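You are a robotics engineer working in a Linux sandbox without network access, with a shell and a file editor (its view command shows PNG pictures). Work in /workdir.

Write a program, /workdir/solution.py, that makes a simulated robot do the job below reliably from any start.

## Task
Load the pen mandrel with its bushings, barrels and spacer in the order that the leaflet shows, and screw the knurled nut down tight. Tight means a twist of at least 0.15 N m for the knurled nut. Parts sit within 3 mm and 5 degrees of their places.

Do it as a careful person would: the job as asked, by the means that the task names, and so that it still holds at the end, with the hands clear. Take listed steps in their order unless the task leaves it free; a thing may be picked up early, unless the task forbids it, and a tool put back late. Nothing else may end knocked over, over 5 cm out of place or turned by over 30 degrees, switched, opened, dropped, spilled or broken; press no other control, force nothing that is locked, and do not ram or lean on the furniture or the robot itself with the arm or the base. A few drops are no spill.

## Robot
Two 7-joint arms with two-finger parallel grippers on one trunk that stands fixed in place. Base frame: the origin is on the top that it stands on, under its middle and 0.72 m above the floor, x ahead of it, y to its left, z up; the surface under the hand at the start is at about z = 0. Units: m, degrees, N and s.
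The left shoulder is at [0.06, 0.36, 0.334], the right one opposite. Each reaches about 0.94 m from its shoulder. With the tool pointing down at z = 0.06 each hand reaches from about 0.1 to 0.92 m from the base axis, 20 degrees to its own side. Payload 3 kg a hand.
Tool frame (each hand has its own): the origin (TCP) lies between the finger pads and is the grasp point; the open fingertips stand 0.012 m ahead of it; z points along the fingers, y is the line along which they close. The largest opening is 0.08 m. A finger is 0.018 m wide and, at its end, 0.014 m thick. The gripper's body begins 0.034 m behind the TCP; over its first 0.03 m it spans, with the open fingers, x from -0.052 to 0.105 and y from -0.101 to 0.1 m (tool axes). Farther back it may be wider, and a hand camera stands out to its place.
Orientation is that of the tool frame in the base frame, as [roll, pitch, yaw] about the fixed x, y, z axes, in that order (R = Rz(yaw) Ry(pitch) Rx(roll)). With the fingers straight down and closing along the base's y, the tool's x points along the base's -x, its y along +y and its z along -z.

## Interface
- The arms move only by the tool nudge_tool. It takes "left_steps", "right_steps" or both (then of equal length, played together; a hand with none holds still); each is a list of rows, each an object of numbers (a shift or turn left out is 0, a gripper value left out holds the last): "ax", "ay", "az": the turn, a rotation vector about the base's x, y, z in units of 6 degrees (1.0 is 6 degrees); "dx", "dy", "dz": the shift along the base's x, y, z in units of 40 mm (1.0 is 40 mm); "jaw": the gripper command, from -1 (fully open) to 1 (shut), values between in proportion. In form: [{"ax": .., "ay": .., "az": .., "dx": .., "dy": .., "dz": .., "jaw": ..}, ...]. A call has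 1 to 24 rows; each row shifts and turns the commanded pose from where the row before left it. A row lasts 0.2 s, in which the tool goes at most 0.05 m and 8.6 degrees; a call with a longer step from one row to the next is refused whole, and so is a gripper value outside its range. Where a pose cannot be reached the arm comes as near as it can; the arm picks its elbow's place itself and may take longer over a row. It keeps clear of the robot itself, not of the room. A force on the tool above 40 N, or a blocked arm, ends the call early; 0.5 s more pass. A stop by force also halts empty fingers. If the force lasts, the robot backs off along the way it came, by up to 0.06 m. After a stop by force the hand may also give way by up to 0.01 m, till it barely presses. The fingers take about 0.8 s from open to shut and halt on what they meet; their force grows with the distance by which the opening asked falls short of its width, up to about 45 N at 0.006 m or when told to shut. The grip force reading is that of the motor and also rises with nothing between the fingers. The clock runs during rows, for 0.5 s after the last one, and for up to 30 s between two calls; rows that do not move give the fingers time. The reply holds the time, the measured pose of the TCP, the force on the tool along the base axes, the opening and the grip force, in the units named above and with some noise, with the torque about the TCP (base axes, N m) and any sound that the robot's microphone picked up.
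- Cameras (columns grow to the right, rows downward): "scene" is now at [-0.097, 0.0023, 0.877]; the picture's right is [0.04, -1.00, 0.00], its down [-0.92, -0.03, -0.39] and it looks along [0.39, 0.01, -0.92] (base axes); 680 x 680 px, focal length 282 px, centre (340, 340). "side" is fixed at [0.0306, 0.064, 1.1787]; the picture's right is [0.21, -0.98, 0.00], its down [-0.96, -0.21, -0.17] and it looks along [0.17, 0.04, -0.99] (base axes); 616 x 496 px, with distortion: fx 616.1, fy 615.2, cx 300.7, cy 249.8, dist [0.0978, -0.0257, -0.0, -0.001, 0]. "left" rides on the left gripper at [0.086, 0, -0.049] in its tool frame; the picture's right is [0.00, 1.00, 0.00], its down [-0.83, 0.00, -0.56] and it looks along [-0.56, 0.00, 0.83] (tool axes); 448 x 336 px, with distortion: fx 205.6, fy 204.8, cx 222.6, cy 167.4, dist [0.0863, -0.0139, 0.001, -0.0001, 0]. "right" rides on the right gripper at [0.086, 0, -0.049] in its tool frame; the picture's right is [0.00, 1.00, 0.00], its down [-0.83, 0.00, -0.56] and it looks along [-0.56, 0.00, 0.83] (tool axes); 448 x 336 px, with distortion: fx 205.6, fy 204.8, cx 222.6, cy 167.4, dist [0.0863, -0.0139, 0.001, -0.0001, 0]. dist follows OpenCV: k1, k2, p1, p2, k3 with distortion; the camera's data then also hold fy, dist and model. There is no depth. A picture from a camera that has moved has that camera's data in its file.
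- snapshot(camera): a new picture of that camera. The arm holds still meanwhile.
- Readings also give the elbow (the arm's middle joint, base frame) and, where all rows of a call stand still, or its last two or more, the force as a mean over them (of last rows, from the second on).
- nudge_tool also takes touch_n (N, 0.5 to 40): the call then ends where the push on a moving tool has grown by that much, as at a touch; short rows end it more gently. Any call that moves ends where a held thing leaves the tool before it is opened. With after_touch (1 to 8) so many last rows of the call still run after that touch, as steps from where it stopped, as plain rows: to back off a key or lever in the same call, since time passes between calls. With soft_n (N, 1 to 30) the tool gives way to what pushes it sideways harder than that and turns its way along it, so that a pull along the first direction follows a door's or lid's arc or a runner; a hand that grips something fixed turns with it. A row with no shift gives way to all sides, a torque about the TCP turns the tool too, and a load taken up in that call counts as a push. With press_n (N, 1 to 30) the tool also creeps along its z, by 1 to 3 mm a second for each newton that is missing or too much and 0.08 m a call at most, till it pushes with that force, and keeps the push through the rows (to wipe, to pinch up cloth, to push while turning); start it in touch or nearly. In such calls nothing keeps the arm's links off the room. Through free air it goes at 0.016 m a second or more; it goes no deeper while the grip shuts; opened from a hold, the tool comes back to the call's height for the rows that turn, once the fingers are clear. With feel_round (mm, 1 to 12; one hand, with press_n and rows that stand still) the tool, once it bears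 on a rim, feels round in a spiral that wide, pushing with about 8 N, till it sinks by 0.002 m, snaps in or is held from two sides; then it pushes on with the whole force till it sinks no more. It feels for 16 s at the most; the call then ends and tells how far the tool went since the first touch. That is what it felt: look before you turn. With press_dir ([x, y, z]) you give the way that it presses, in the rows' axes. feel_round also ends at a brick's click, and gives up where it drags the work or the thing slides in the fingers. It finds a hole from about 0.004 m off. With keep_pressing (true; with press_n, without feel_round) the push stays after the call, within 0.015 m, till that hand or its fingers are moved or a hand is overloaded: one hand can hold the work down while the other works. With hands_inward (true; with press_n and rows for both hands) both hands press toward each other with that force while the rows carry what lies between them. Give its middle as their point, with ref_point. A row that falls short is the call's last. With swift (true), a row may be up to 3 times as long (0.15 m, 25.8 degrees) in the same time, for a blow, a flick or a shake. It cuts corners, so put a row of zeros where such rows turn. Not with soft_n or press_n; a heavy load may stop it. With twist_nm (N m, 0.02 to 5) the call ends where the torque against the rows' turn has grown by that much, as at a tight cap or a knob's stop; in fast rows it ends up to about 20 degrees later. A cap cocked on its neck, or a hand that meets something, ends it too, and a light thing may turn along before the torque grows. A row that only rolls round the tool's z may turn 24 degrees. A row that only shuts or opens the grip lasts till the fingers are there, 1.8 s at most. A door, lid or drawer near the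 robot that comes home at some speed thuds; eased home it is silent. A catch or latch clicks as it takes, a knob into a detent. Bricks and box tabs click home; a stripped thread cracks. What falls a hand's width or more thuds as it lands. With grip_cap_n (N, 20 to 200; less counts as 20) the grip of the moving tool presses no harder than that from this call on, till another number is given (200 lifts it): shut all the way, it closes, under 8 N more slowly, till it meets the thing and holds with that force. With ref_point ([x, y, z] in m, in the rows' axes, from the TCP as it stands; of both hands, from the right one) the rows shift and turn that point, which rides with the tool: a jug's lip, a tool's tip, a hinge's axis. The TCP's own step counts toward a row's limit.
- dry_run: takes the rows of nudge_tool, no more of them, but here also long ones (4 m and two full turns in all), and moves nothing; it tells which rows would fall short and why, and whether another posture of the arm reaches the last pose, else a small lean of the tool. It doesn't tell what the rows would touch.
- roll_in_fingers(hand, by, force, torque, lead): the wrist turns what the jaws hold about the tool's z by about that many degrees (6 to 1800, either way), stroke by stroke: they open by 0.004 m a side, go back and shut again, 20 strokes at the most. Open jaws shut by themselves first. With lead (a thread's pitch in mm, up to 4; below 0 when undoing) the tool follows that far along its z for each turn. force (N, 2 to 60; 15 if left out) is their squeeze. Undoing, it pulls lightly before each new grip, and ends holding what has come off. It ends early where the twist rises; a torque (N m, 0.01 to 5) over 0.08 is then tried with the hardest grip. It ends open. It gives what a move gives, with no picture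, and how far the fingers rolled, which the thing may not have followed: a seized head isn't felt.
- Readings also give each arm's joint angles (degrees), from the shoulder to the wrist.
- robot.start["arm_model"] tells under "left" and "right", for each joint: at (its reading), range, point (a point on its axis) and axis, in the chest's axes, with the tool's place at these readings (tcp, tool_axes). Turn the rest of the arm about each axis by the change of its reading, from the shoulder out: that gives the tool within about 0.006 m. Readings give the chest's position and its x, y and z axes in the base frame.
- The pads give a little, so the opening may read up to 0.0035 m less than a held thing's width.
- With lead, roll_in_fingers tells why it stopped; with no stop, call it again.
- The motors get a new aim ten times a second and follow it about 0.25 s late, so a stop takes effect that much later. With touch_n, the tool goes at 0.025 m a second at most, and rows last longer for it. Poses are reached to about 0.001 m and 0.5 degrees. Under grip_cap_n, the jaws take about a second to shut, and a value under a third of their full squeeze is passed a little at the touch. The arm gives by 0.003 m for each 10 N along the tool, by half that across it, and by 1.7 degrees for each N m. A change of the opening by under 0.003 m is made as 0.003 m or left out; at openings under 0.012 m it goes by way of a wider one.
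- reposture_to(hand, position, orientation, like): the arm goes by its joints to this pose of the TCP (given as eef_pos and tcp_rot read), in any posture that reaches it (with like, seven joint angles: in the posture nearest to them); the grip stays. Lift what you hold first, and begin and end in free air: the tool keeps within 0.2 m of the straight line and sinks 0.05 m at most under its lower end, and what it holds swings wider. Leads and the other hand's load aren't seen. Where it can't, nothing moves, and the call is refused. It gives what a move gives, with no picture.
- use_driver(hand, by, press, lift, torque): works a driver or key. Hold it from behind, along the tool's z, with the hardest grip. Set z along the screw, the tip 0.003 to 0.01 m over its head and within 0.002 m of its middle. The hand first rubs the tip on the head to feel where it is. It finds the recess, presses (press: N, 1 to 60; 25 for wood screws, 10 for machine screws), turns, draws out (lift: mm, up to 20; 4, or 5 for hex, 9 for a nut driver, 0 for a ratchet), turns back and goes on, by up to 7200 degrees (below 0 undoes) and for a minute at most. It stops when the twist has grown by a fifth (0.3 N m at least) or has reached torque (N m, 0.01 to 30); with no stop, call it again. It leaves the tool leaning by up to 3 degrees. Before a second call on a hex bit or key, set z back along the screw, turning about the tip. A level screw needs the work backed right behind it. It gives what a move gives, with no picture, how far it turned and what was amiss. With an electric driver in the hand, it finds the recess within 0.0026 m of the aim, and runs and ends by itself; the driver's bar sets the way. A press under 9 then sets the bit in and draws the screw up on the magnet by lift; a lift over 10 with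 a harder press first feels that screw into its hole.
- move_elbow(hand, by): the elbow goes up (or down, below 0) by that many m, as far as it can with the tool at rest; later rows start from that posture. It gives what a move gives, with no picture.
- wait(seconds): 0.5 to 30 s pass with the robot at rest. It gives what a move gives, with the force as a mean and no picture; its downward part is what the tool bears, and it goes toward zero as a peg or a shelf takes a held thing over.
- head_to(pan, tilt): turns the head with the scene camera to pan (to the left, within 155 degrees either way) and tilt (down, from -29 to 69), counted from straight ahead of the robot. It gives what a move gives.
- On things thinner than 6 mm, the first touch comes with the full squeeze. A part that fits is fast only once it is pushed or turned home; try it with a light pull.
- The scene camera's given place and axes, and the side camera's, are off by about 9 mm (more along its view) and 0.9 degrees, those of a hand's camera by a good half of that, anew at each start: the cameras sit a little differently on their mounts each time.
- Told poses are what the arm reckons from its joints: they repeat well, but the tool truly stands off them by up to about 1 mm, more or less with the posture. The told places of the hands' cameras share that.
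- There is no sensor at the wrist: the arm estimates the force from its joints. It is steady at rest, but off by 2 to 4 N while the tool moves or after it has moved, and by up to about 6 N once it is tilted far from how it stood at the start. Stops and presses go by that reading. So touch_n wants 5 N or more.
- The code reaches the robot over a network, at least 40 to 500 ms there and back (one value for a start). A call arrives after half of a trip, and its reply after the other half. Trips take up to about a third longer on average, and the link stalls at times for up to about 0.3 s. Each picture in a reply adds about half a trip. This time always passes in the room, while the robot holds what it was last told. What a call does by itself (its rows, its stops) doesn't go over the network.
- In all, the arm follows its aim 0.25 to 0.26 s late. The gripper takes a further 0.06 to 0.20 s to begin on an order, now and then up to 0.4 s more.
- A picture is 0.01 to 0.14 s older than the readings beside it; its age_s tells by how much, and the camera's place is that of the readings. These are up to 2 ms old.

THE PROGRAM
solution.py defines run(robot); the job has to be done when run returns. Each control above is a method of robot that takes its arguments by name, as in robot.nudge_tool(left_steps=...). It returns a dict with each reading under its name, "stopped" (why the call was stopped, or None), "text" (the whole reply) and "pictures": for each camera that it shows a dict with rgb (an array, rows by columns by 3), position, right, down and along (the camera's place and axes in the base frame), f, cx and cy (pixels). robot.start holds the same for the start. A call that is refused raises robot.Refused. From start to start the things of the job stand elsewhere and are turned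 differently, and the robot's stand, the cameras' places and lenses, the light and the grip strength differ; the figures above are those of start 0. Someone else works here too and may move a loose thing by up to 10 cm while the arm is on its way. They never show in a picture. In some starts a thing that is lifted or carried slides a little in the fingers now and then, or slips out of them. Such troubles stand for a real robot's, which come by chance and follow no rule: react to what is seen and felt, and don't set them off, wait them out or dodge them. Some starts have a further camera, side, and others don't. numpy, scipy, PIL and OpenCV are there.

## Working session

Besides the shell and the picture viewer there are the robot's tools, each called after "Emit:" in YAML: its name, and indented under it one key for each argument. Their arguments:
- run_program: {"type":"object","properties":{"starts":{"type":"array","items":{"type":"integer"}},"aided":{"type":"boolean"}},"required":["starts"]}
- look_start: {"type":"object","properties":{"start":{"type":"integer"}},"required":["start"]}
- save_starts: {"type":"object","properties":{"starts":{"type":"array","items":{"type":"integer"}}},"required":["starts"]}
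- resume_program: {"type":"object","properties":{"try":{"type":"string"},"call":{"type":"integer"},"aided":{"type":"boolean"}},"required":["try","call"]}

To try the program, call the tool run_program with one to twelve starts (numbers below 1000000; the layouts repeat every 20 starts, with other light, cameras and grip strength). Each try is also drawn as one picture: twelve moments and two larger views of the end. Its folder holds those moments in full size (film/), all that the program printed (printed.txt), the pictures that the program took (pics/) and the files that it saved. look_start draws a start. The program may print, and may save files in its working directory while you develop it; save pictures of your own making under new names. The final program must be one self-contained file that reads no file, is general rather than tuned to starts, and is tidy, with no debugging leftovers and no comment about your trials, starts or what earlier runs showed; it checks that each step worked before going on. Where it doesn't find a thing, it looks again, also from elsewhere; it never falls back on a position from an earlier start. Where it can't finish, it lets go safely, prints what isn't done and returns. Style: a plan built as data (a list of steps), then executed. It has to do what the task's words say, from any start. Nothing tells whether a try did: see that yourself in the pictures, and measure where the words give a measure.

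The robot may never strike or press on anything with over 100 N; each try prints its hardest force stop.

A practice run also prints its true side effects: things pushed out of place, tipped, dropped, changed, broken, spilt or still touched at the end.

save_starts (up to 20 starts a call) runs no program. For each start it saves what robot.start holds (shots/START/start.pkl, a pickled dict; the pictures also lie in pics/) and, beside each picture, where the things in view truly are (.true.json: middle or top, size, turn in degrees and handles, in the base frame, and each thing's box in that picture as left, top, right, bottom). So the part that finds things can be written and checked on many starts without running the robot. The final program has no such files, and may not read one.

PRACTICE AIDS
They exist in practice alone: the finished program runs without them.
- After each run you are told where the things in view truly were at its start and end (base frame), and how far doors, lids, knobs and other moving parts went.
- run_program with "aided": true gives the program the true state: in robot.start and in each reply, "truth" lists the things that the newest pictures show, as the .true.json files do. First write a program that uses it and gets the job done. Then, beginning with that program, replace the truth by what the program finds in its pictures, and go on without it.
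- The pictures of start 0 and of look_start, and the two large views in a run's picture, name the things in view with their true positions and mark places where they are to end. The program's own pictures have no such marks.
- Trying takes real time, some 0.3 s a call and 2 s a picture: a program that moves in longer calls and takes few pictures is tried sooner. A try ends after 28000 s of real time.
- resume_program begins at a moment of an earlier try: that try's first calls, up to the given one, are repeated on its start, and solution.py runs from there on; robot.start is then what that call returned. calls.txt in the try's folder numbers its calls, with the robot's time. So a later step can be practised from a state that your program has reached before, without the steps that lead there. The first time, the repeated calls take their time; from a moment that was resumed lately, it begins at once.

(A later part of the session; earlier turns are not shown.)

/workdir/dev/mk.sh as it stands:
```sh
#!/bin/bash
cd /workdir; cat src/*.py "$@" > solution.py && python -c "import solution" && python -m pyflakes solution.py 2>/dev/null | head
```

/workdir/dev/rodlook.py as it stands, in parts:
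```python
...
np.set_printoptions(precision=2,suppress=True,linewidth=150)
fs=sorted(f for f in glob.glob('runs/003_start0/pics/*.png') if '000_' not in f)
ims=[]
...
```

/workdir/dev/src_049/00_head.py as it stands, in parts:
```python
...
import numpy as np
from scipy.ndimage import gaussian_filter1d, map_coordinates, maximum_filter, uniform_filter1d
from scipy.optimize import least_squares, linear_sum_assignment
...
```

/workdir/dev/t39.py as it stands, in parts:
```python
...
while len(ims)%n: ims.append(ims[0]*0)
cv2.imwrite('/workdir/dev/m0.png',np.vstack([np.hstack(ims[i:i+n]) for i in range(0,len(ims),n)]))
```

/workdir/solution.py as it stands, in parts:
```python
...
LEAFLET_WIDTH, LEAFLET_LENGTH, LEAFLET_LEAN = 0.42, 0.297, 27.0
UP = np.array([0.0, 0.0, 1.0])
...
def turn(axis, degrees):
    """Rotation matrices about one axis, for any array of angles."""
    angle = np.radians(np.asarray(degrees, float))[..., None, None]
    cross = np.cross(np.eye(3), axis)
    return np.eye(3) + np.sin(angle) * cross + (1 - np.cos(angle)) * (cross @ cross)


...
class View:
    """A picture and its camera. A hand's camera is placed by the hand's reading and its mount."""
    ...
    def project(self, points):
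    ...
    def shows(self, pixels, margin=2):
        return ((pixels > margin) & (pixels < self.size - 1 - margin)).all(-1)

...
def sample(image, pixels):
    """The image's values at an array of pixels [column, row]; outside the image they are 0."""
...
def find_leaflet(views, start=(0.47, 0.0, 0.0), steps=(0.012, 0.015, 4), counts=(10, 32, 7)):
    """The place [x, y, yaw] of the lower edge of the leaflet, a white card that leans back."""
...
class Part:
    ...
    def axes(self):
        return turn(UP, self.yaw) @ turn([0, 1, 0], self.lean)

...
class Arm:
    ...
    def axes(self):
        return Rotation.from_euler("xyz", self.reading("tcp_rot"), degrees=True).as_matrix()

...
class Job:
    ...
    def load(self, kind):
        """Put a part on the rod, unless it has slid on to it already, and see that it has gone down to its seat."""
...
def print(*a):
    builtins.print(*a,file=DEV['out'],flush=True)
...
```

```bash
cd /workdir; cat src/25_scene.py src/27_calib.py src/30_parts.py
```

```text
# ------------------------------------------------------------------------------------------
# Finding the mandrel and the leaflet
# ------------------------------------------------------------------------------------------

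def frame(width, length, inset, count=12):
    """Points round a rectangle about the origin, that far inside its edges."""
    along = np.linspace(-0.45, 0.45, count)
    return np.concatenate([np.c_[0 * along + side * (width / 2 - inset), along * length] for side in (1, -1)]
                          + [np.c_[along * width, 0 * along + side * (length / 2 - inset)] for side in (1, -1)])


def standing_out(view, image, inside, outside):
    """How much higher the image is at the inside points than at the outside ones."""
    inner, outer = view.project(inside), view.project(outside)
    step = sample(image, inner) - sample(image, outer)
    return np.mean(step * view.shows(inner) * view.shows(outer), -1)


def placed(points, places):
    """Points of a thing's own frame in the base frame, for each place [x, y, yaw] of the thing."""
    return points @ np.swapaxes(turn(UP, places[..., 2]), -1, -2) + places[..., None, :] * [1, 1, 0]


def find_foot(view, start=(0.27, 0.0, 0.0), steps=(0.01, 0.01, 15), counts=(22, 45, 6)):
    """The rough place [x, y, yaw] of the mandrel's foot, a wooden slab on the green bench."""
    bench = grid(start, 0.18, 0.01)
    bench = np.median(sample(view.redness, view.project(bench[view.sees(bench)])))
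    wood = cv2.GaussianBlur(np.clip((view.redness - bench) / 0.4, 0, 1), (0, 0), 1)
    rings = [np.pad(frame(*FOOT[:2], inset * steps[0], 6), ((0, 0), (0, 1)), constant_values=FOOT[2])
             for inset in (1.2, -1.4)]
    place, score = search(lambda places: standing_out(view, wood, *[placed(ring, places) for ring in rings]),
                          start, steps, counts, 4)
    return place if score > 0.5 else None


def find_leaflet(views, start=(0.47, 0.0, 0.0), steps=(0.012, 0.015, 4), counts=(10, 32, 7)):
    """The place [x, y, yaw] of the lower edge of the leaflet, a white card that leans back."""
    slope = turn([0, 1, 0], LEAFLET_LEAN)
    rings = [(frame(LEAFLET_LENGTH, LEAFLET_WIDTH, inset) + [LEAFLET_LENGTH / 2, 0]) @ slope.T[[2, 1]]
             for inset in (0.006, -0.006)]
    unprinted = [cv2.morphologyEx(view.rgb.min(2), cv2.MORPH_CLOSE, np.ones((5, 5))) for view in views]
    whites = [cv2.GaussianBlur(np.log(image + 8), (0, 0), 1) for image in unprinted]
    place, score = search(lambda places: sum(standing_out(view, white, *[placed(ring, places) for ring in rings])
                                             for view, white in zip(views, whites)), start, steps, counts)
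    return place if score > 0.25 else None


def leaflet_obstacle(place):
    axes = turn(UP, place[2]) @ turn([0, 1, 0], LEAFLET_LEAN)
    centre = place * [1, 1, 0] + axes @ [0.06, 0, LEAFLET_LENGTH / 2]
    return box(centre, [0.12, LEAFLET_WIDTH, LEAFLET_LENGTH], axes, 0.004)


# ------------------------------------------------------------------------------------------
# Calibration: where a hand's camera sits, from its finger pads and the mandrel's foot
# ------------------------------------------------------------------------------------------

PAD_FRONT, PAD_TOP = 0.0088, -0.0062                # a pad's faces, in the tool frame
PAD_FRONT_WIDTH, PAD_TOP_WIDTH = 0.0095, 0.0080


def pad_edges(view):
    """The edges between the dark pads and the light fingers, as pairs of end points."""
    front, top = view.opening / 2 + PAD_FRONT_WIDTH, view.opening / 2 + PAD_TOP_WIDTH
    edges = np.array([[[PAD_FRONT, front, 0.006], [PAD_FRONT, front, -0.004]],
                      [[0.006, top, PAD_TOP], [-0.006, top, PAD_TOP]]])
    return view.tcp + np.concatenate([edges[:, ::-1], edges * [1, -1, 1]]) @ view.tool.T


def foot_edges(place):
    """The upper edges of the foot, as pairs of end points."""
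    corners = placed(np.array([[1, 1, 2], [-1, 1, 2], [-1, -1, 2], [1, -1, 2]]) * FOOT / 2, place)
    following = np.roll(corners, -1, 0)
    return np.stack([0.92 * corners + 0.08 * following, 0.08 * corners + 0.92 * following], 1)


def along_edges(view, edges):
    """Pixels along each edge, and the way to its right in the picture."""
    fractions = np.linspace(0, 1, 10)[:, None]
    pixels = view.project(edges[..., :1, :] * (1 - fractions) + edges[..., 1:, :] * fractions)
    onward = np.gradient(pixels, axis=-2)
    return pixels, onward[..., ::-1] * [-1, 1] / (np.linalg.norm(onward, axis=-1, keepdims=True) + 1e-9)


def snap(view, image, edges, reach):
    """Where the image falls most steeply across each edge: pixels, their normals and the drop there."""
    pixels, normals = along_edges(view, edges)
    offsets = np.arange(-reach, reach + 0.01, 0.1)
    profiles = sample(image, pixels[..., None, :] + offsets[:, None] * normals[..., None, :])
    slopes = -10 * gaussian_filter1d(uniform_filter1d(profiles, 3, 1, mode="nearest"), 6, order=1, mode="nearest")
    best = offsets[slopes.argmax(-1)]
    drop = slopes.max(-1) * view.shows(pixels) * (np.abs(best) < reach - 0.3)
    return pixels + best[..., None] * normals, normals, drop


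def fit_camera(views, foot):
    """The mount of the camera that took these views, and the foot's place; None if they don't fit."""
    def pads_stand_out(shifts):
        total = 0
        for view in views:
            pixels, normals = along_edges(view, pad_edges(view) - (shifts @ view.axes.T)[:, None, None])
            sides = [sample(-view.light, pixels + step * normals) for step in (-8, -2.5, 2.5)]
            total = total + np.minimum(np.minimum(sides[0], sides[1]) - sides[2], 0.8).mean((1, 2))
        return total

    def misses(values):
        result = [values[3:6] * 60]
        for view, (pads, sides) in zip(views, found):
            view.remount(values[:6])
            for edges, (pixels, normals, weights) in ((pad_edges(view), pads), (foot_edges(values[6:]), sides)):
                result.append((np.sum((along_edges(view, edges)[0] - pixels) * normals, -1) * weights).ravel())
        return np.concatenate(result)

    for view in views:
        view.remount(np.zeros(6))
    mount = np.r_[search(pads_stand_out, np.zeros(3), [0.002] * 3, [8] * 3)[0], 0, 0, 0]
    places = [find_foot(view.remount(mount), foot, [0.005, 0.005, 6], [12, 12, 3]) for view in views]
    if sum(place is not None for place in places) < 3:
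        return None
    views, places = zip(*[(view, place) for view, place in zip(views, places) if place is not None])
    values = np.r_[mount, np.median(places, axis=0)]
    for reach in (5, 3, 2, 2):
        found = []
        for view in views:
            view.remount(values[:6])
            edges = foot_edges(values[6:])
            outline = np.cross(edges[:, 1] - edges[:, 0], view.place - edges[:, 0])[:, 2] > 0
            outline &= view.sees(edges).all(1)
            *pads, pad_drop = snap(view, -view.light, pad_edges(view), reach)
            *sides, side_drop = snap(view, view.redness, edges, reach)
            found.append([(*pads, 0.4 * (pad_drop > 0.1)), (*sides, (side_drop > 0.05) & outline[:, None])])
        fit = least_squares(misses, values, loss="soft_l1", f_scale=0.3, x_scale=[1e-3] * 8 + [0.3])
        values = fit.x
    misfit = np.abs(fit.fun[fit.fun != 0])
    return (values[:6], values[6:]) if len(misfit) > 120 and np.median(misfit) < 0.3 else None


# ------------------------------------------------------------------------------------------
# Finding the parts
# ------------------------------------------------------------------------------------------

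@dataclass(eq=False)
class Part:
    """A loose part. Its lean is 0 when it stands, 90 when its top points along its yaw, 180 on its head."""
    kind: Kind
    centre: np.ndarray
    yaw: float = 0.0
    lean: float = 0.0
    score: float = 0.0

    @property
    def axes(self):
        return turn(UP, self.yaw) @ turn([0, 1, 0], self.lean)

    @property
    def floor(self):
        """The height of what it rests on."""
        return self.centre[2] - self.kind.underside(self.axes[:, 2])

    @property
    def obstacle(self):
        return box(self.centre, [self.kind.width, self.kind.width, self.kind.height], self.axes)


def prism_edges(width, low, high, sides):
    """A prism's lower, upper and upright edges, each as its ends and the normals of the faces that meet in it."""
    normals = heading(np.arange(sides) * 360 / sides)
    before = np.roll(normals, 1, 0)
    corners = (normals + before) * width / 2 / (1 + normals[0] @ before[0])
    following, up = np.roll(corners, -1, 0), np.tile(UP, (sides, 1))
    return [np.stack(edge, 1) for edge in ((corners + low * UP, following + low * UP, normals, -up),
                                           (corners + high * UP, following + high * UP, normals, up),
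                                           (corners + low * UP, corners + high * UP, normals, before))]


@cache
def shape_of(kind):
    """In a part's own frame: pieces of its edges [middle, extent, normal, other normal] and
    points of its skin [point, normal]."""
    half, sides = kind.height / 2, 4 if kind.square else 14
    edges = prism_edges(kind.width, kind.hub - half, half, sides)
    rims = prism_edges(BORE, -half, half, 8)[:2] + prism_edges(HUB_WIDTH, -half, half, 10)[:bool(kind.hub)]
    edges = np.concatenate(edges + [rim[:, [0, 1, 3, 3]] for rim in rims])
    pieces = []
    for a, b, *normals in edges:
        count = int(np.linalg.norm(b - a) / 0.0075) + 1
        pieces += [[a + (b - a) * (i + 0.5) / count, (b - a) / count, *normals] for i in range(count)]
    around = heading(np.arange(0, 360, 90 if kind.square else 45))
    skin = ([[out * (kind.width + BORE) / 4 + end * half * UP, end * UP] for out in around for end in (1, -1)]
            + [[out * kind.width / 2 + along * half * UP, out] for out in around for along in (-0.4, 0.4)])
    return np.array(pieces), np.array(skin)


CONTRAST_WEIGHTS = np.float32([1, 2.5, 1.5])    # of lightness, redness and yellowness


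def edge_evidence(view, centres, pieces, reach):
    """For each placing: the contrast across its edges and the tint just outside its outline, with weights."""
    points = centres[:, None] + pieces[:, :, 0]
    smooth = np.abs(np.sum(pieces[0, :, 2] * pieces[0, :, 3], -1) - 0.9) < 0.05
    one, other = np.einsum("hpk,hpnk->nhp", view.place - points, pieces[:, :, 2:]) > 0
    starts, ends = view.project(points - pieces[:, :, 1] / 2), view.project(points + pieces[:, :, 1] / 2)
    middles, lengths = (starts + ends) / 2, np.linalg.norm(ends - starts, axis=-1) + 1e-6
    outward = (ends - starts)[..., ::-1] * [-1, 1] / lengths[..., None]
    outward *= np.sign(np.sum(outward * (middles - view.project(centres)[:, None]), -1, keepdims=True))
    step = max(0.9, reach * view.focal[0] / np.linalg.norm(view.place - centres[0]))
    inner, outer, beyond = [sample(view.layers, middles + out * outward) for out in (-step, step, step + 1.5)]
    clear = inner[..., 3] * outer[..., 3]
    contrast = np.sqrt((inner - outer)[..., :3] ** 2 @ CONTRAST_WEIGHTS ** 2)
    tint = np.sqrt(beyond[..., 1:3] ** 2 @ CONTRAST_WEIGHTS[1:] ** 2)
    showing = np.where(smooth, one ^ other, one | other)    # a round side's edges show only in the outline
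    return [(clear * np.log1p(contrast / 0.15), lengths * showing * (0.15 + 0.85 * clear)),
            (np.minimum(tint, 0.35), lengths * (one ^ other) * beyond[..., 3])]


def face_evidence(view, kind, centres, skin, bores):
    """For each placing: how far what faces upward is from the kind's colour, and how far a bore that
    should show fails to or one shows where none should, with weights."""
    spots = centres[:, None] + skin[:, :, 0]
    seen = sample(view.layers, view.project(spots))
    facing = np.einsum("hpk,hpk->hp", view.place - spots, skin[:, :, 1]) > 0
    weights = facing * seen[..., 3] * np.maximum(skin[:, :, 1, 2], 0)
    miss = np.sum(((seen[..., :3] - kind.colour) / kind.colour_spread) ** 2, -1)
    mouth = sample(view.layers, view.project(centres + bores * np.sign(bores[:, 2:]) * kind.height / 2))
    rim = np.r_[[[0, 0, 0]], heading(np.arange(0, 360, 45)) @ view.axes.T * (kind.width + BORE) / 4]
    middle = sample(view.layers, view.project(centres[:, None] + rim))[..., 0]
    no_bore, false_bore = mouth[:, :1] - seen[..., 0] + 0.2, middle[:, 1:].min(1)[:, None] - middle[:, :1]
    amiss = np.where(np.abs(bores[:, 2:]) > 0.7, no_bore, false_bore)
    return [(np.log1p(miss / 2) - 1, weights), (np.clip(amiss, 0, 0.6), weights * mouth[:, 3:])]


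def likeness(kind, centres, axes, views, reach):
    """How well parts with these centres and axes fit the views, their edges to within the reach.
    A true part scores 1 or more."""
    pieces, skin = [(shape.reshape(-1, 3) @ np.swapaxes(axes, -1, -2)).reshape((-1,) + shape.shape)
                    for shape in shape_of(kind)]
    sums = 0
    for view in views:
        evidence = edge_evidence(view, centres, pieces, reach) + face_evidence(view, kind, centres, skin, axes[..., 2])
        sums = sums + np.array([[np.sum(values * weights, 1), weights.sum(1)] for values, weights in evidence])
    contrast, tint, miscolour, wrong_bore = sums[:, 0] / (sums[:, 1] + [[5], [1], [0.5], [0.5]])
    return contrast - tint - 0.3 * miscolour - 1.2 * wrong_bore - 0.2


def best_views(views, point, count=3):
    """The views that show a point from near and from above, the best first."""
    ring = point + 0.009 * heading(np.arange(0, 360, 45))
    merits = []
    for view in views:
        if np.linalg.norm((view.place - point)[:2]) < min(0.3, 1.8 * view.place[2]):
            clear = sample(view.layers, view.project(ring))[:, 3].mean()
            merits += [(clear * view.place[2] / np.linalg.norm(view.place - point) ** 2, view)] if clear > 0.7 else []
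    return [view for _, view in sorted(merits, key=lambda entry: -entry[0])][:count]


def fit_part(part, views, span, turns=False):
    """The part moved by up to the span, and if told so turned at will, to where it fits the views best."""
    def score(reach):
        return lambda places: likeness(part.kind, np.c_[places[:, :2], np.full(len(places), part.centre[2])],
                                       turn(UP, places[:, 2]) @ turn([0, 1, 0], part.lean), views, reach)

    period = (360 if part.kind.hub else 180) if 0 < part.lean < 180 else 90 * part.kind.square
    step, yaw_step = (0.004, 12) if span > 0.01 else (0.002, 12 if part.kind.square else 22.5)
    count, yaw_count = int(np.ceil(span / step)), int(np.ceil(period / yaw_step / 2)) if turns else int(period > 0)
    place = [*part.centre[:2], part.yaw]
    place, value = search(score(0.7 * step), place, [step, step, yaw_step], [count, count, yaw_count], 1)
    while step > 0.0004 and value > 0.4:
        step, yaw_step = step / 2.5, yaw_step / 2.5
        reach = max(0.7 * step, 0.0006)
        place, value = search(score(reach), place, [step, step, yaw_step], [2, 2, 2 * (period > 0)], 1)
    return replace(part, centre=np.r_[place[:2], part.centre[2]], yaw=place[2], score=value)


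def oddness(view):
    """How much each pixel differs from its surroundings."""
    window = 2 * int(0.04 * view.focal[0] / view.place[2] / 4) + 1
    small = np.uint8(np.clip(view.layers[2::4, 2::4, :3] * view.layers[2::4, 2::4, 3:] * 80 + 128, 0, 255))
    around = cv2.resize((np.float32(cv2.medianBlur(small, window)) - 128) / 80, view.size)
    return np.sqrt((view.layers[..., :3] - around) ** 2 @ CONTRAST_WEIGHTS ** 2)


def find_spots(views, points):
    """The points of a grid, 2 mm apart, at which something small stands out in the views; the clearest first."""
    total = weight = np.zeros(points.shape[:2])
    for view in views:
        pixels, steepness = view.project(points), view.place[2] / np.linalg.norm(points - view.place, axis=-1)
        clear = sample(view.layers, pixels)[..., 3] * steepness ** 3
        total, weight = total + clear * np.minimum(sample(oddness(view), pixels), 0.8), weight + clear
    roomy = cv2.erode(np.uint8(weight > 0.01), cv2.getStructuringElement(cv2.MORPH_ELLIPSE, (9, 9)))
    total, weight = [cv2.GaussianBlur(layer, (0, 0), 1.6) for layer in (total, weight)]
    odd = cv2.GaussianBlur(total / (weight + 0.15), (0, 0), 1.2) * roomy
    peaks = (odd == maximum_filter(odd, 9)) & (odd > 0.17)
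    return points[peaks][np.argsort(-odd[peaks])]


def guesses_at(spot, floor, kinds, views):
    """Parts of each kind and in each posture that might be at a spot, fitted to the views."""
    views = best_views(views, spot)
    if not views:
        return []
    patch = grid(spot, 0.004, 0.002, spot[2])
    colour = np.median([sample(view.layers, view.project(patch)) for view in views], axis=(0, 1, 2))
    guesses = []
    for kind in kinds:
        if np.linalg.norm(((colour[:3] - kind.colour) / kind.colour_spread)[1:]) < 3.2:
            for lean in (0, 90, 180)[:2 + bool(kind.hub)]:
                rest = np.r_[spot[:2], floor + (kind.width if lean == 90 else kind.height) / 2]
                span = (0.028 if lean else 0.016) if kind.square else 0.006
                guesses.append(fit_part(Part(kind, rest, 0, lean), views, span, turns=True))
    return guesses


LEAST_SCORE, SURE_SCORE, UNSEEN_SCORE, KNOWN_BONUS = 0.7, 1.0, 1.1, 0.25
LEAN_BONUS = {0: 0.08, 90: -0.06, 180: 0.19}    # evens out how readily each posture fits


def find_parts(views, points, wanted, known):
    """The loose parts of the wanted kinds: those known before, where the views bear them out or
    don't show their places, and those newly seen at the points of a grid."""
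    ranked = []
    for part in known:
        others = grown([other.obstacle for other in known if other is not part], 0.005)
        showing = [view for view in best_views(views, part.centre) if not hidden(view.place, part.centre, others)]
        part = fit_part(part, showing, 0.004) if showing else part
        rank = part.score + LEAN_BONUS[part.lean] + KNOWN_BONUS / len(showing) ** 2 if showing else UNSEEN_SCORE
        ranked.append((rank, part))
    doubtful = [np.r_[part.centre[:2], part.floor + 0.010] for part in known if part.lean]
    for spot in doubtful + list(find_spots(views, points)):
        if not any(part.score > 1.25 and distance(spot, [part.obstacle]) < 0.002 for _, part in ranked[len(known):]):
            ranked += [(guess.score + LEAN_BONUS[guess.lean], guess)
                       for guess in guesses_at(spot, spot[2] - 0.010, set(wanted), views)]
    places = []     # for each place, the best guess of all and the best of each kind
    for rank, part in sorted(ranked, key=lambda entry: -entry[0]):
        core = part.centre + np.outer([-0.3, 0, 0.3], part.axes[:, 2]) * part.kind.height
        eyes = [] if part in known else [view.place for view in best_views(views, part.centre)]
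        taken = [guesses for leader, guesses in places if distance(core, [leader.obstacle]).min() < part.kind.width / 4]
        leaders = grown([leader.obstacle for leader, _ in places], 0.005)
        if taken:
            taken[0].setdefault(part.kind, (rank, part))
        elif not eyes or not all(hidden(eye, part.centre, leaders) for eye in eyes):
            places.append((part, {part.kind: (rank, part)}))
    gains = np.array([[max(guesses.get(kind, [0])[0] - LEAST_SCORE, 0) for _, guesses in places] for kind in wanted])
    return [places[place][1][wanted[slot]][1] for slot, place in zip(*linear_sum_assignment(gains, maximize=True))
            if gains[slot, place] > 0]


def outline_on_rod(view, kind, lower_end):
    """The contrast at the fainter of the two flanks that a part would show on the rod in a view from the side."""
    across = np.cross(UP, view.place - lower_end)
    offsets = np.arange(kind.width / 2 - 0.002, kind.width / 2 * (1.42 if kind.square else 1) + 0.0021, 0.0005)
    line = lower_end + np.linspace(0.002, kind.height - 0.001, 12)[:, None] * UP
    points = line + np.multiply.outer([offsets, -offsets], across / np.linalg.norm(across))[:, :, None]
    colours = sample(view.layers, view.project(points))[..., :3]
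    contrast = np.sqrt((colours[:, 4:] - colours[:, :-4]) ** 2 @ CONTRAST_WEIGHTS ** 2)
    return np.median(contrast, axis=2).max(1).min()


def nut_height(view, rod):
    """The height of the nut's lower end on the rod, from a view close by; None if the view doesn't show it."""
    def score(centres):
        return likeness(NUT, centres, np.tile(np.eye(3), (len(centres), 1, 1)), [view], 0.0007)

    centre, value = search(score, rod + ROD_TOP * UP, [0.001] * 3, [2, 2, 9], 2)
    return centre[2] - NUT.height / 2 if value > LEAST_SCORE else None
```

```bash
cd /workdir; dev/mk.sh; awk 'length>120' solution.py; grep -n -i -E "trial|start [0-9]|run [0-9]|debug|truth|open\(|pickle|earlier|TODO" solution.py; python - <<'E'
import ast,re
s=open('/workdir/solution.py').read()
t=ast.parse(s)
names=set()
for n in ast.walk(t):
    if isinstance(n,(ast.FunctionDef,ast.ClassDef)): names.add(n.name)
for n in t.body:
    if isinstance(n,ast.Assign):
        for x in ast.walk(n.targets[0]):
            if isinstance(x,ast.Name): names.add(x.id)
    if isinstance(n,(ast.Import,ast.ImportFrom)):
        for a in n.names: names.add(a.asname or a.name)
print([n for n in names if len(re.findall(r'\b'+n+r'\b',s))<2])
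E
wc -l solution.py; cp solution.py dev/solution_052.py; rm -rf dev/src_052; cp -r src dev/src_052
```

```text
298:    for trials in hovers_over(poses):
300:        for level in between(trials, poses, np.linspace(0, 1, 13)[:-1]):
305:        hovers[better], room[better] = trials[better], gap[better]
465:        trials = np.stack(np.meshgrid(*axes), -1).reshape(-1, len(best))
466:        scores = np.concatenate([score(batch) for batch in np.array_split(trials, 1 + len(trials) // 500)])
467:        best, steps, counts = trials[scores.argmax()], steps / 2.5, np.minimum(counts, 2)
['run', 'map_coordinates']
1865 solution.py
```

```bash
cd /workdir; sed -i 's/gaussian_filter1d, map_coordinates, maximum_filter/gaussian_filter1d, maximum_filter/' src/00_head.py; sed -i 's/\btrials\b/options/g' src/10_geom.py src/20_view.py; dev/mk.sh; awk 'length>120' solution.py; grep -n "options" solution.py | head -8; cat dev/leaf.py; ls shots | tr '\n' ' '; ls runs/049_start200 runs/049_start200/pics | head -20
```

```text
298:    for options in hovers_over(poses):
300:        for level in between(options, poses, np.linspace(0, 1, 13)[:-1]):
305:        hovers[better], room[better] = options[better], gap[better]
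465:        options = np.stack(np.meshgrid(*axes), -1).reshape(-1, len(best))
466:        scores = np.concatenate([score(batch) for batch in np.array_split(options, 1 + len(options) // 500)])
467:        best, steps, counts = options[scores.argmax()], steps / 2.5, np.minimum(counts, 2)
957:    def play(self, positions, attitudes, **options):
962:            stopped = self.link.call("nudge_tool", **{f"{self.side}_steps": rows + [{}]}, **options)["stopped"]
import pickle, cv2, numpy as np, json
def proj(c,P):
    d=np.atleast_2d(P)-c['position']
    x=d@c['right']/(d@c['along']); y=d@c['down']/(d@c['along'])
    if 'dist' in c:
        k1,k2,p1,p2,k3=c['dist']; r2=x*x+y*y; g=1+k1*r2+k2*r2*r2+k3*r2**3
        x,y=x*g+2*p1*x*y+p2*(r2+2*x*x), y*g+p1*(r2+2*y*y)+2*p2*x*y
    return np.c_[c['f']*x+c['cx'],c.get('fy',c['f'])*y+c['cy']]
ims=[]
for s in range(20):
    d=pickle.load(open(f'shots/{s}/start.pkl','rb'))
    t=json.load(open(f'shots/{s}/pics/000_scene.true.json'))
    L=[x for x in t['things'] if 'leaflet' in x['name']]
    print(s,L, d['pictures']['side']['position'], d['pictures']['side']['f'])
    if L and 'box' in L[0]:
        b=L[0]['box']; im=d['pictures']['scene']['rgb'][b[1]:b[3],b[0]:b[2]]
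        im=cv2.resize(im,(500,400),interpolation=cv2.INTER_CUBIC);cv2.putText(im,str(s),(5,25),0,1,(255,0,0),2); ims.append(im)
while len(ims)%4: ims.append(ims[0]*0)
cv2.imwrite('dev/m0.png',np.vstack([np.hstack(ims[i:i+4]) for i in range(0,len(ims),4)])[:,:,::-1])
0 1 10 11 12 13 14 15 16 17 18 19 2 20 21 22 23 24 25 26 27 28 29 3 30 31 32 33 34 35 36 37 38 39 4 5 6 7 8 9 runs/049_start200:
calls.txt
film
film.png
pics
printed.txt
solution.py

runs/049_start200/pics:
000_left.json
000_left.png
000_right.json
000_right.png
000_scene.json
000_scene.png
000_side.json
000_side.png
006_scene.json
006_scene.png
011_left.json
```

```bash
cd /workdir; cat > dev/t66.py <<'E'
import sys,glob,json,cv2,numpy as np
sys.path.insert(0,'/workdir')
from solution import *
ims=[]
for d in sorted(glob.glob('/workdir/runs/049_*'))+sorted(glob.glob('/workdir/runs/051_start3*')):
    best=None; place=None
    for f in sorted(glob.glob(d+'/pics/*.png'))[:26]:
        j=json.load(open(f[:-3]+'json')); j['rgb']=cv2.imread(f)[:,:,::-1]
        if 'f' not in j: j['f']=j['fx']
        v=View(j)
        if f.endswith('scene.png') and '000_' not in f: place=find_leaflet([v])
        if place is None: continue
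        a,b=np.meshgrid(np.linspace(LEAFLET_WIDTH/2,-LEAFLET_WIDTH/2,480),np.linspace(LEAFLET_LENGTH,0,340))
        P=place*[1,1,0]+np.stack([0*a,a,b],-1)@(turn(UP,place[2])@turn([0,1,0],LEAFLET_LEAN)).T
        px=v.project(P); ok=v.shows(px).mean()*(((P-v.place)@v.axes[:,2])>0).mean()
        area=cv2.contourArea(np.float32([px[0,0],px[0,-1],px[-1,-1],px[-1,0]]))
        if f.endswith('scene.png'): best=(area,sample(v.rgb,px))
    im=np.uint8(np.clip(best[1],0,255)).copy(); cv2.putText(im,d.split('start')[1],(5,25),0,.8,(255,0,0),2); ims.append(im)
cv2.imwrite('/workdir/dev/m0.png',np.vstack([np.hstack(ims[i:i+4]) for i in range(0,16,4)])[:,:,::-1])
E
python dev/t66.py
```

```text
(no output)
```

View /workdir/dev/m0.png

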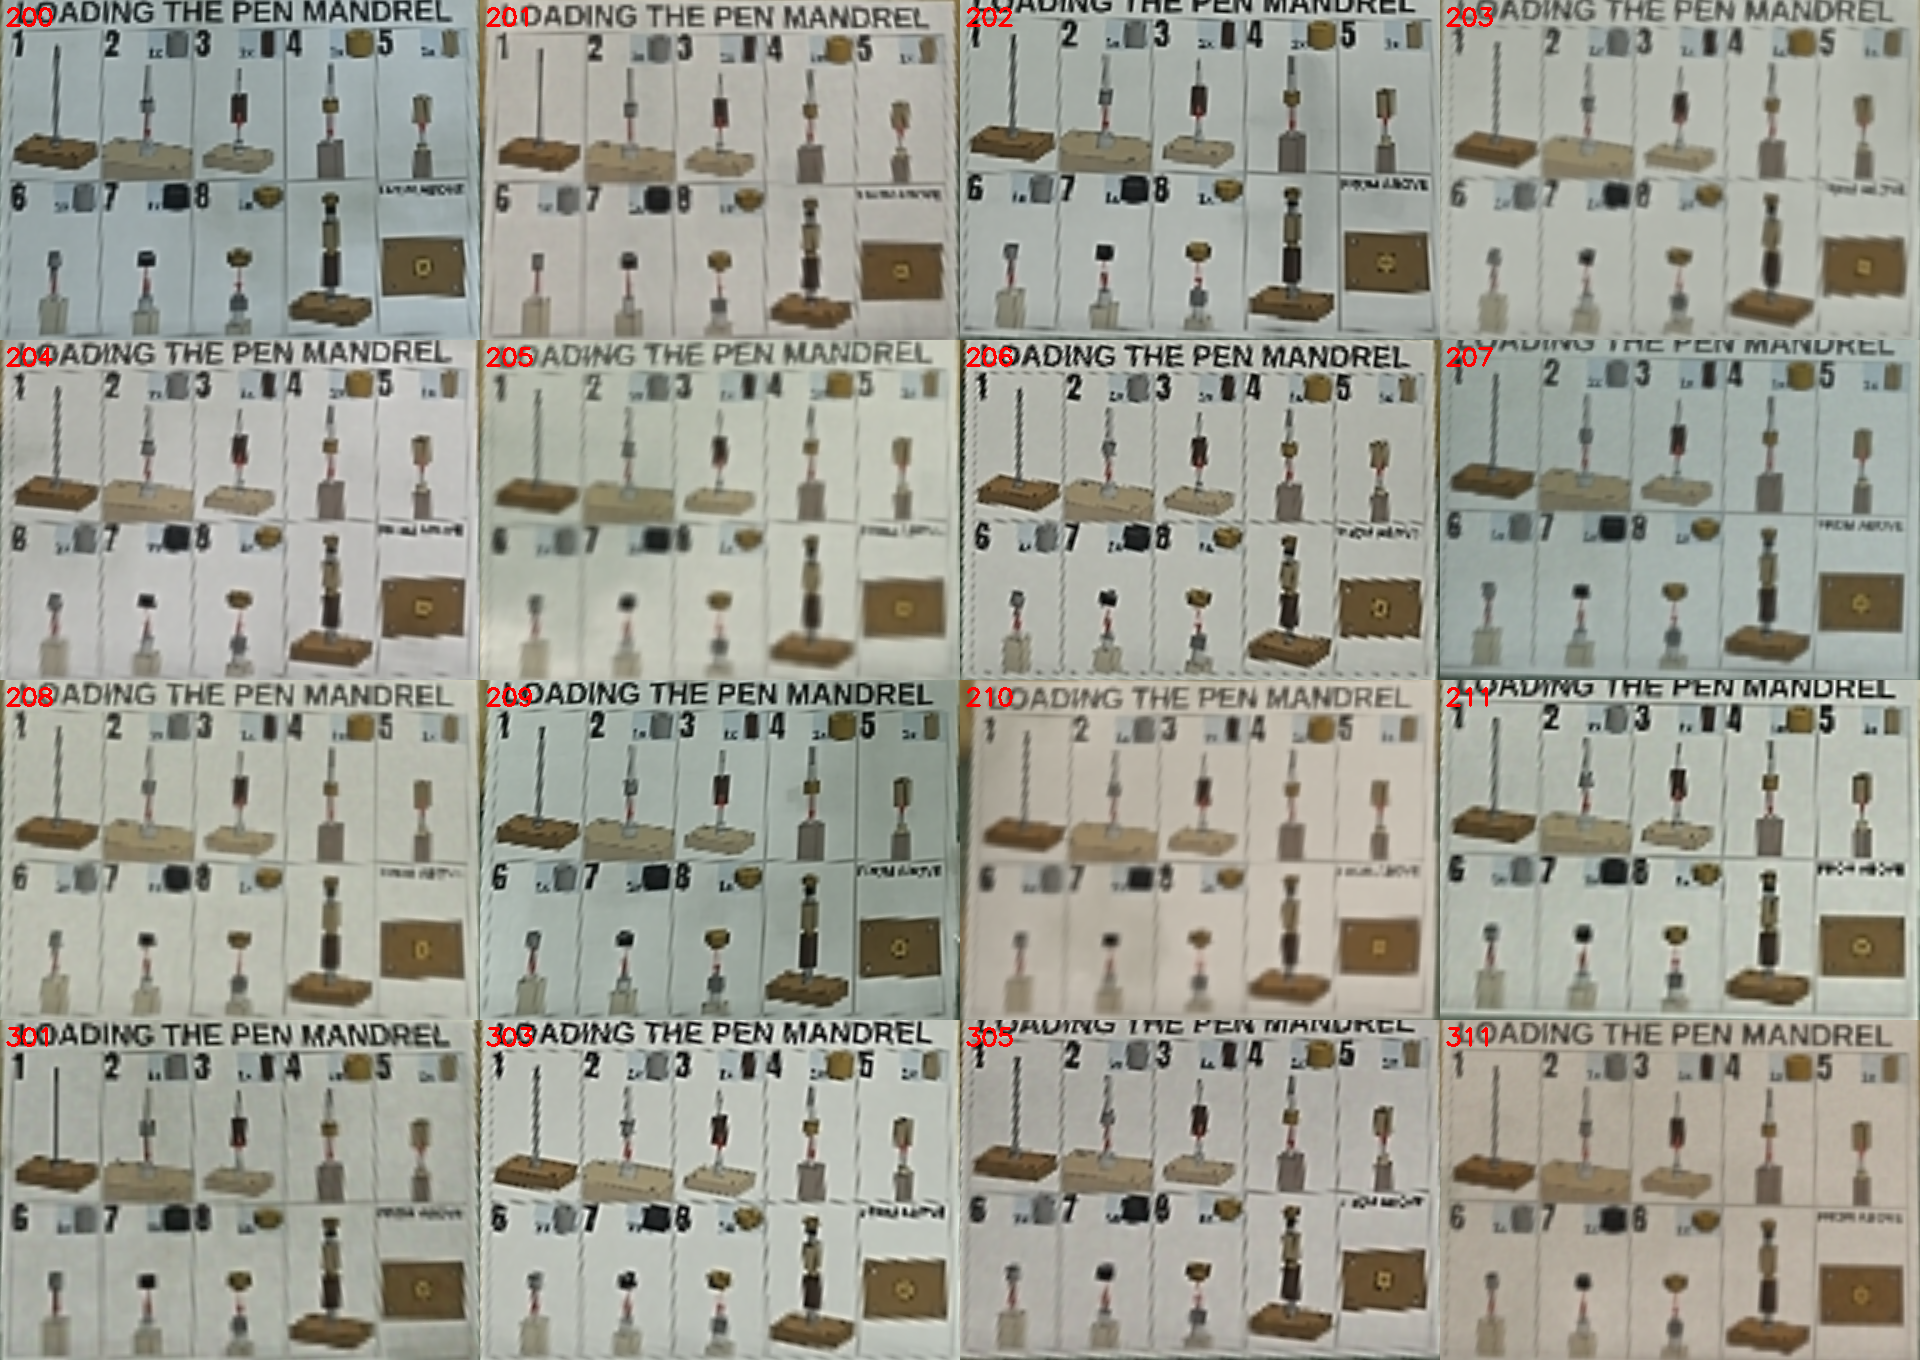

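```bash
cd /workdir; dev/mk.sh; cp solution.py dev/solution_052.py; rm -rf dev/src_052; cp -r src dev/src_052; md5sum solution.py; tail -5 solution.py
```

```text
a6962ffeac946451ab6be154dd3747e0  solution.py
            job.give_up()
    if undone:
        print("Not done:", "; ".join(step.title for step in undone) + ".")
    else:
        print("The mandrel is loaded and the nut is tight.")
```

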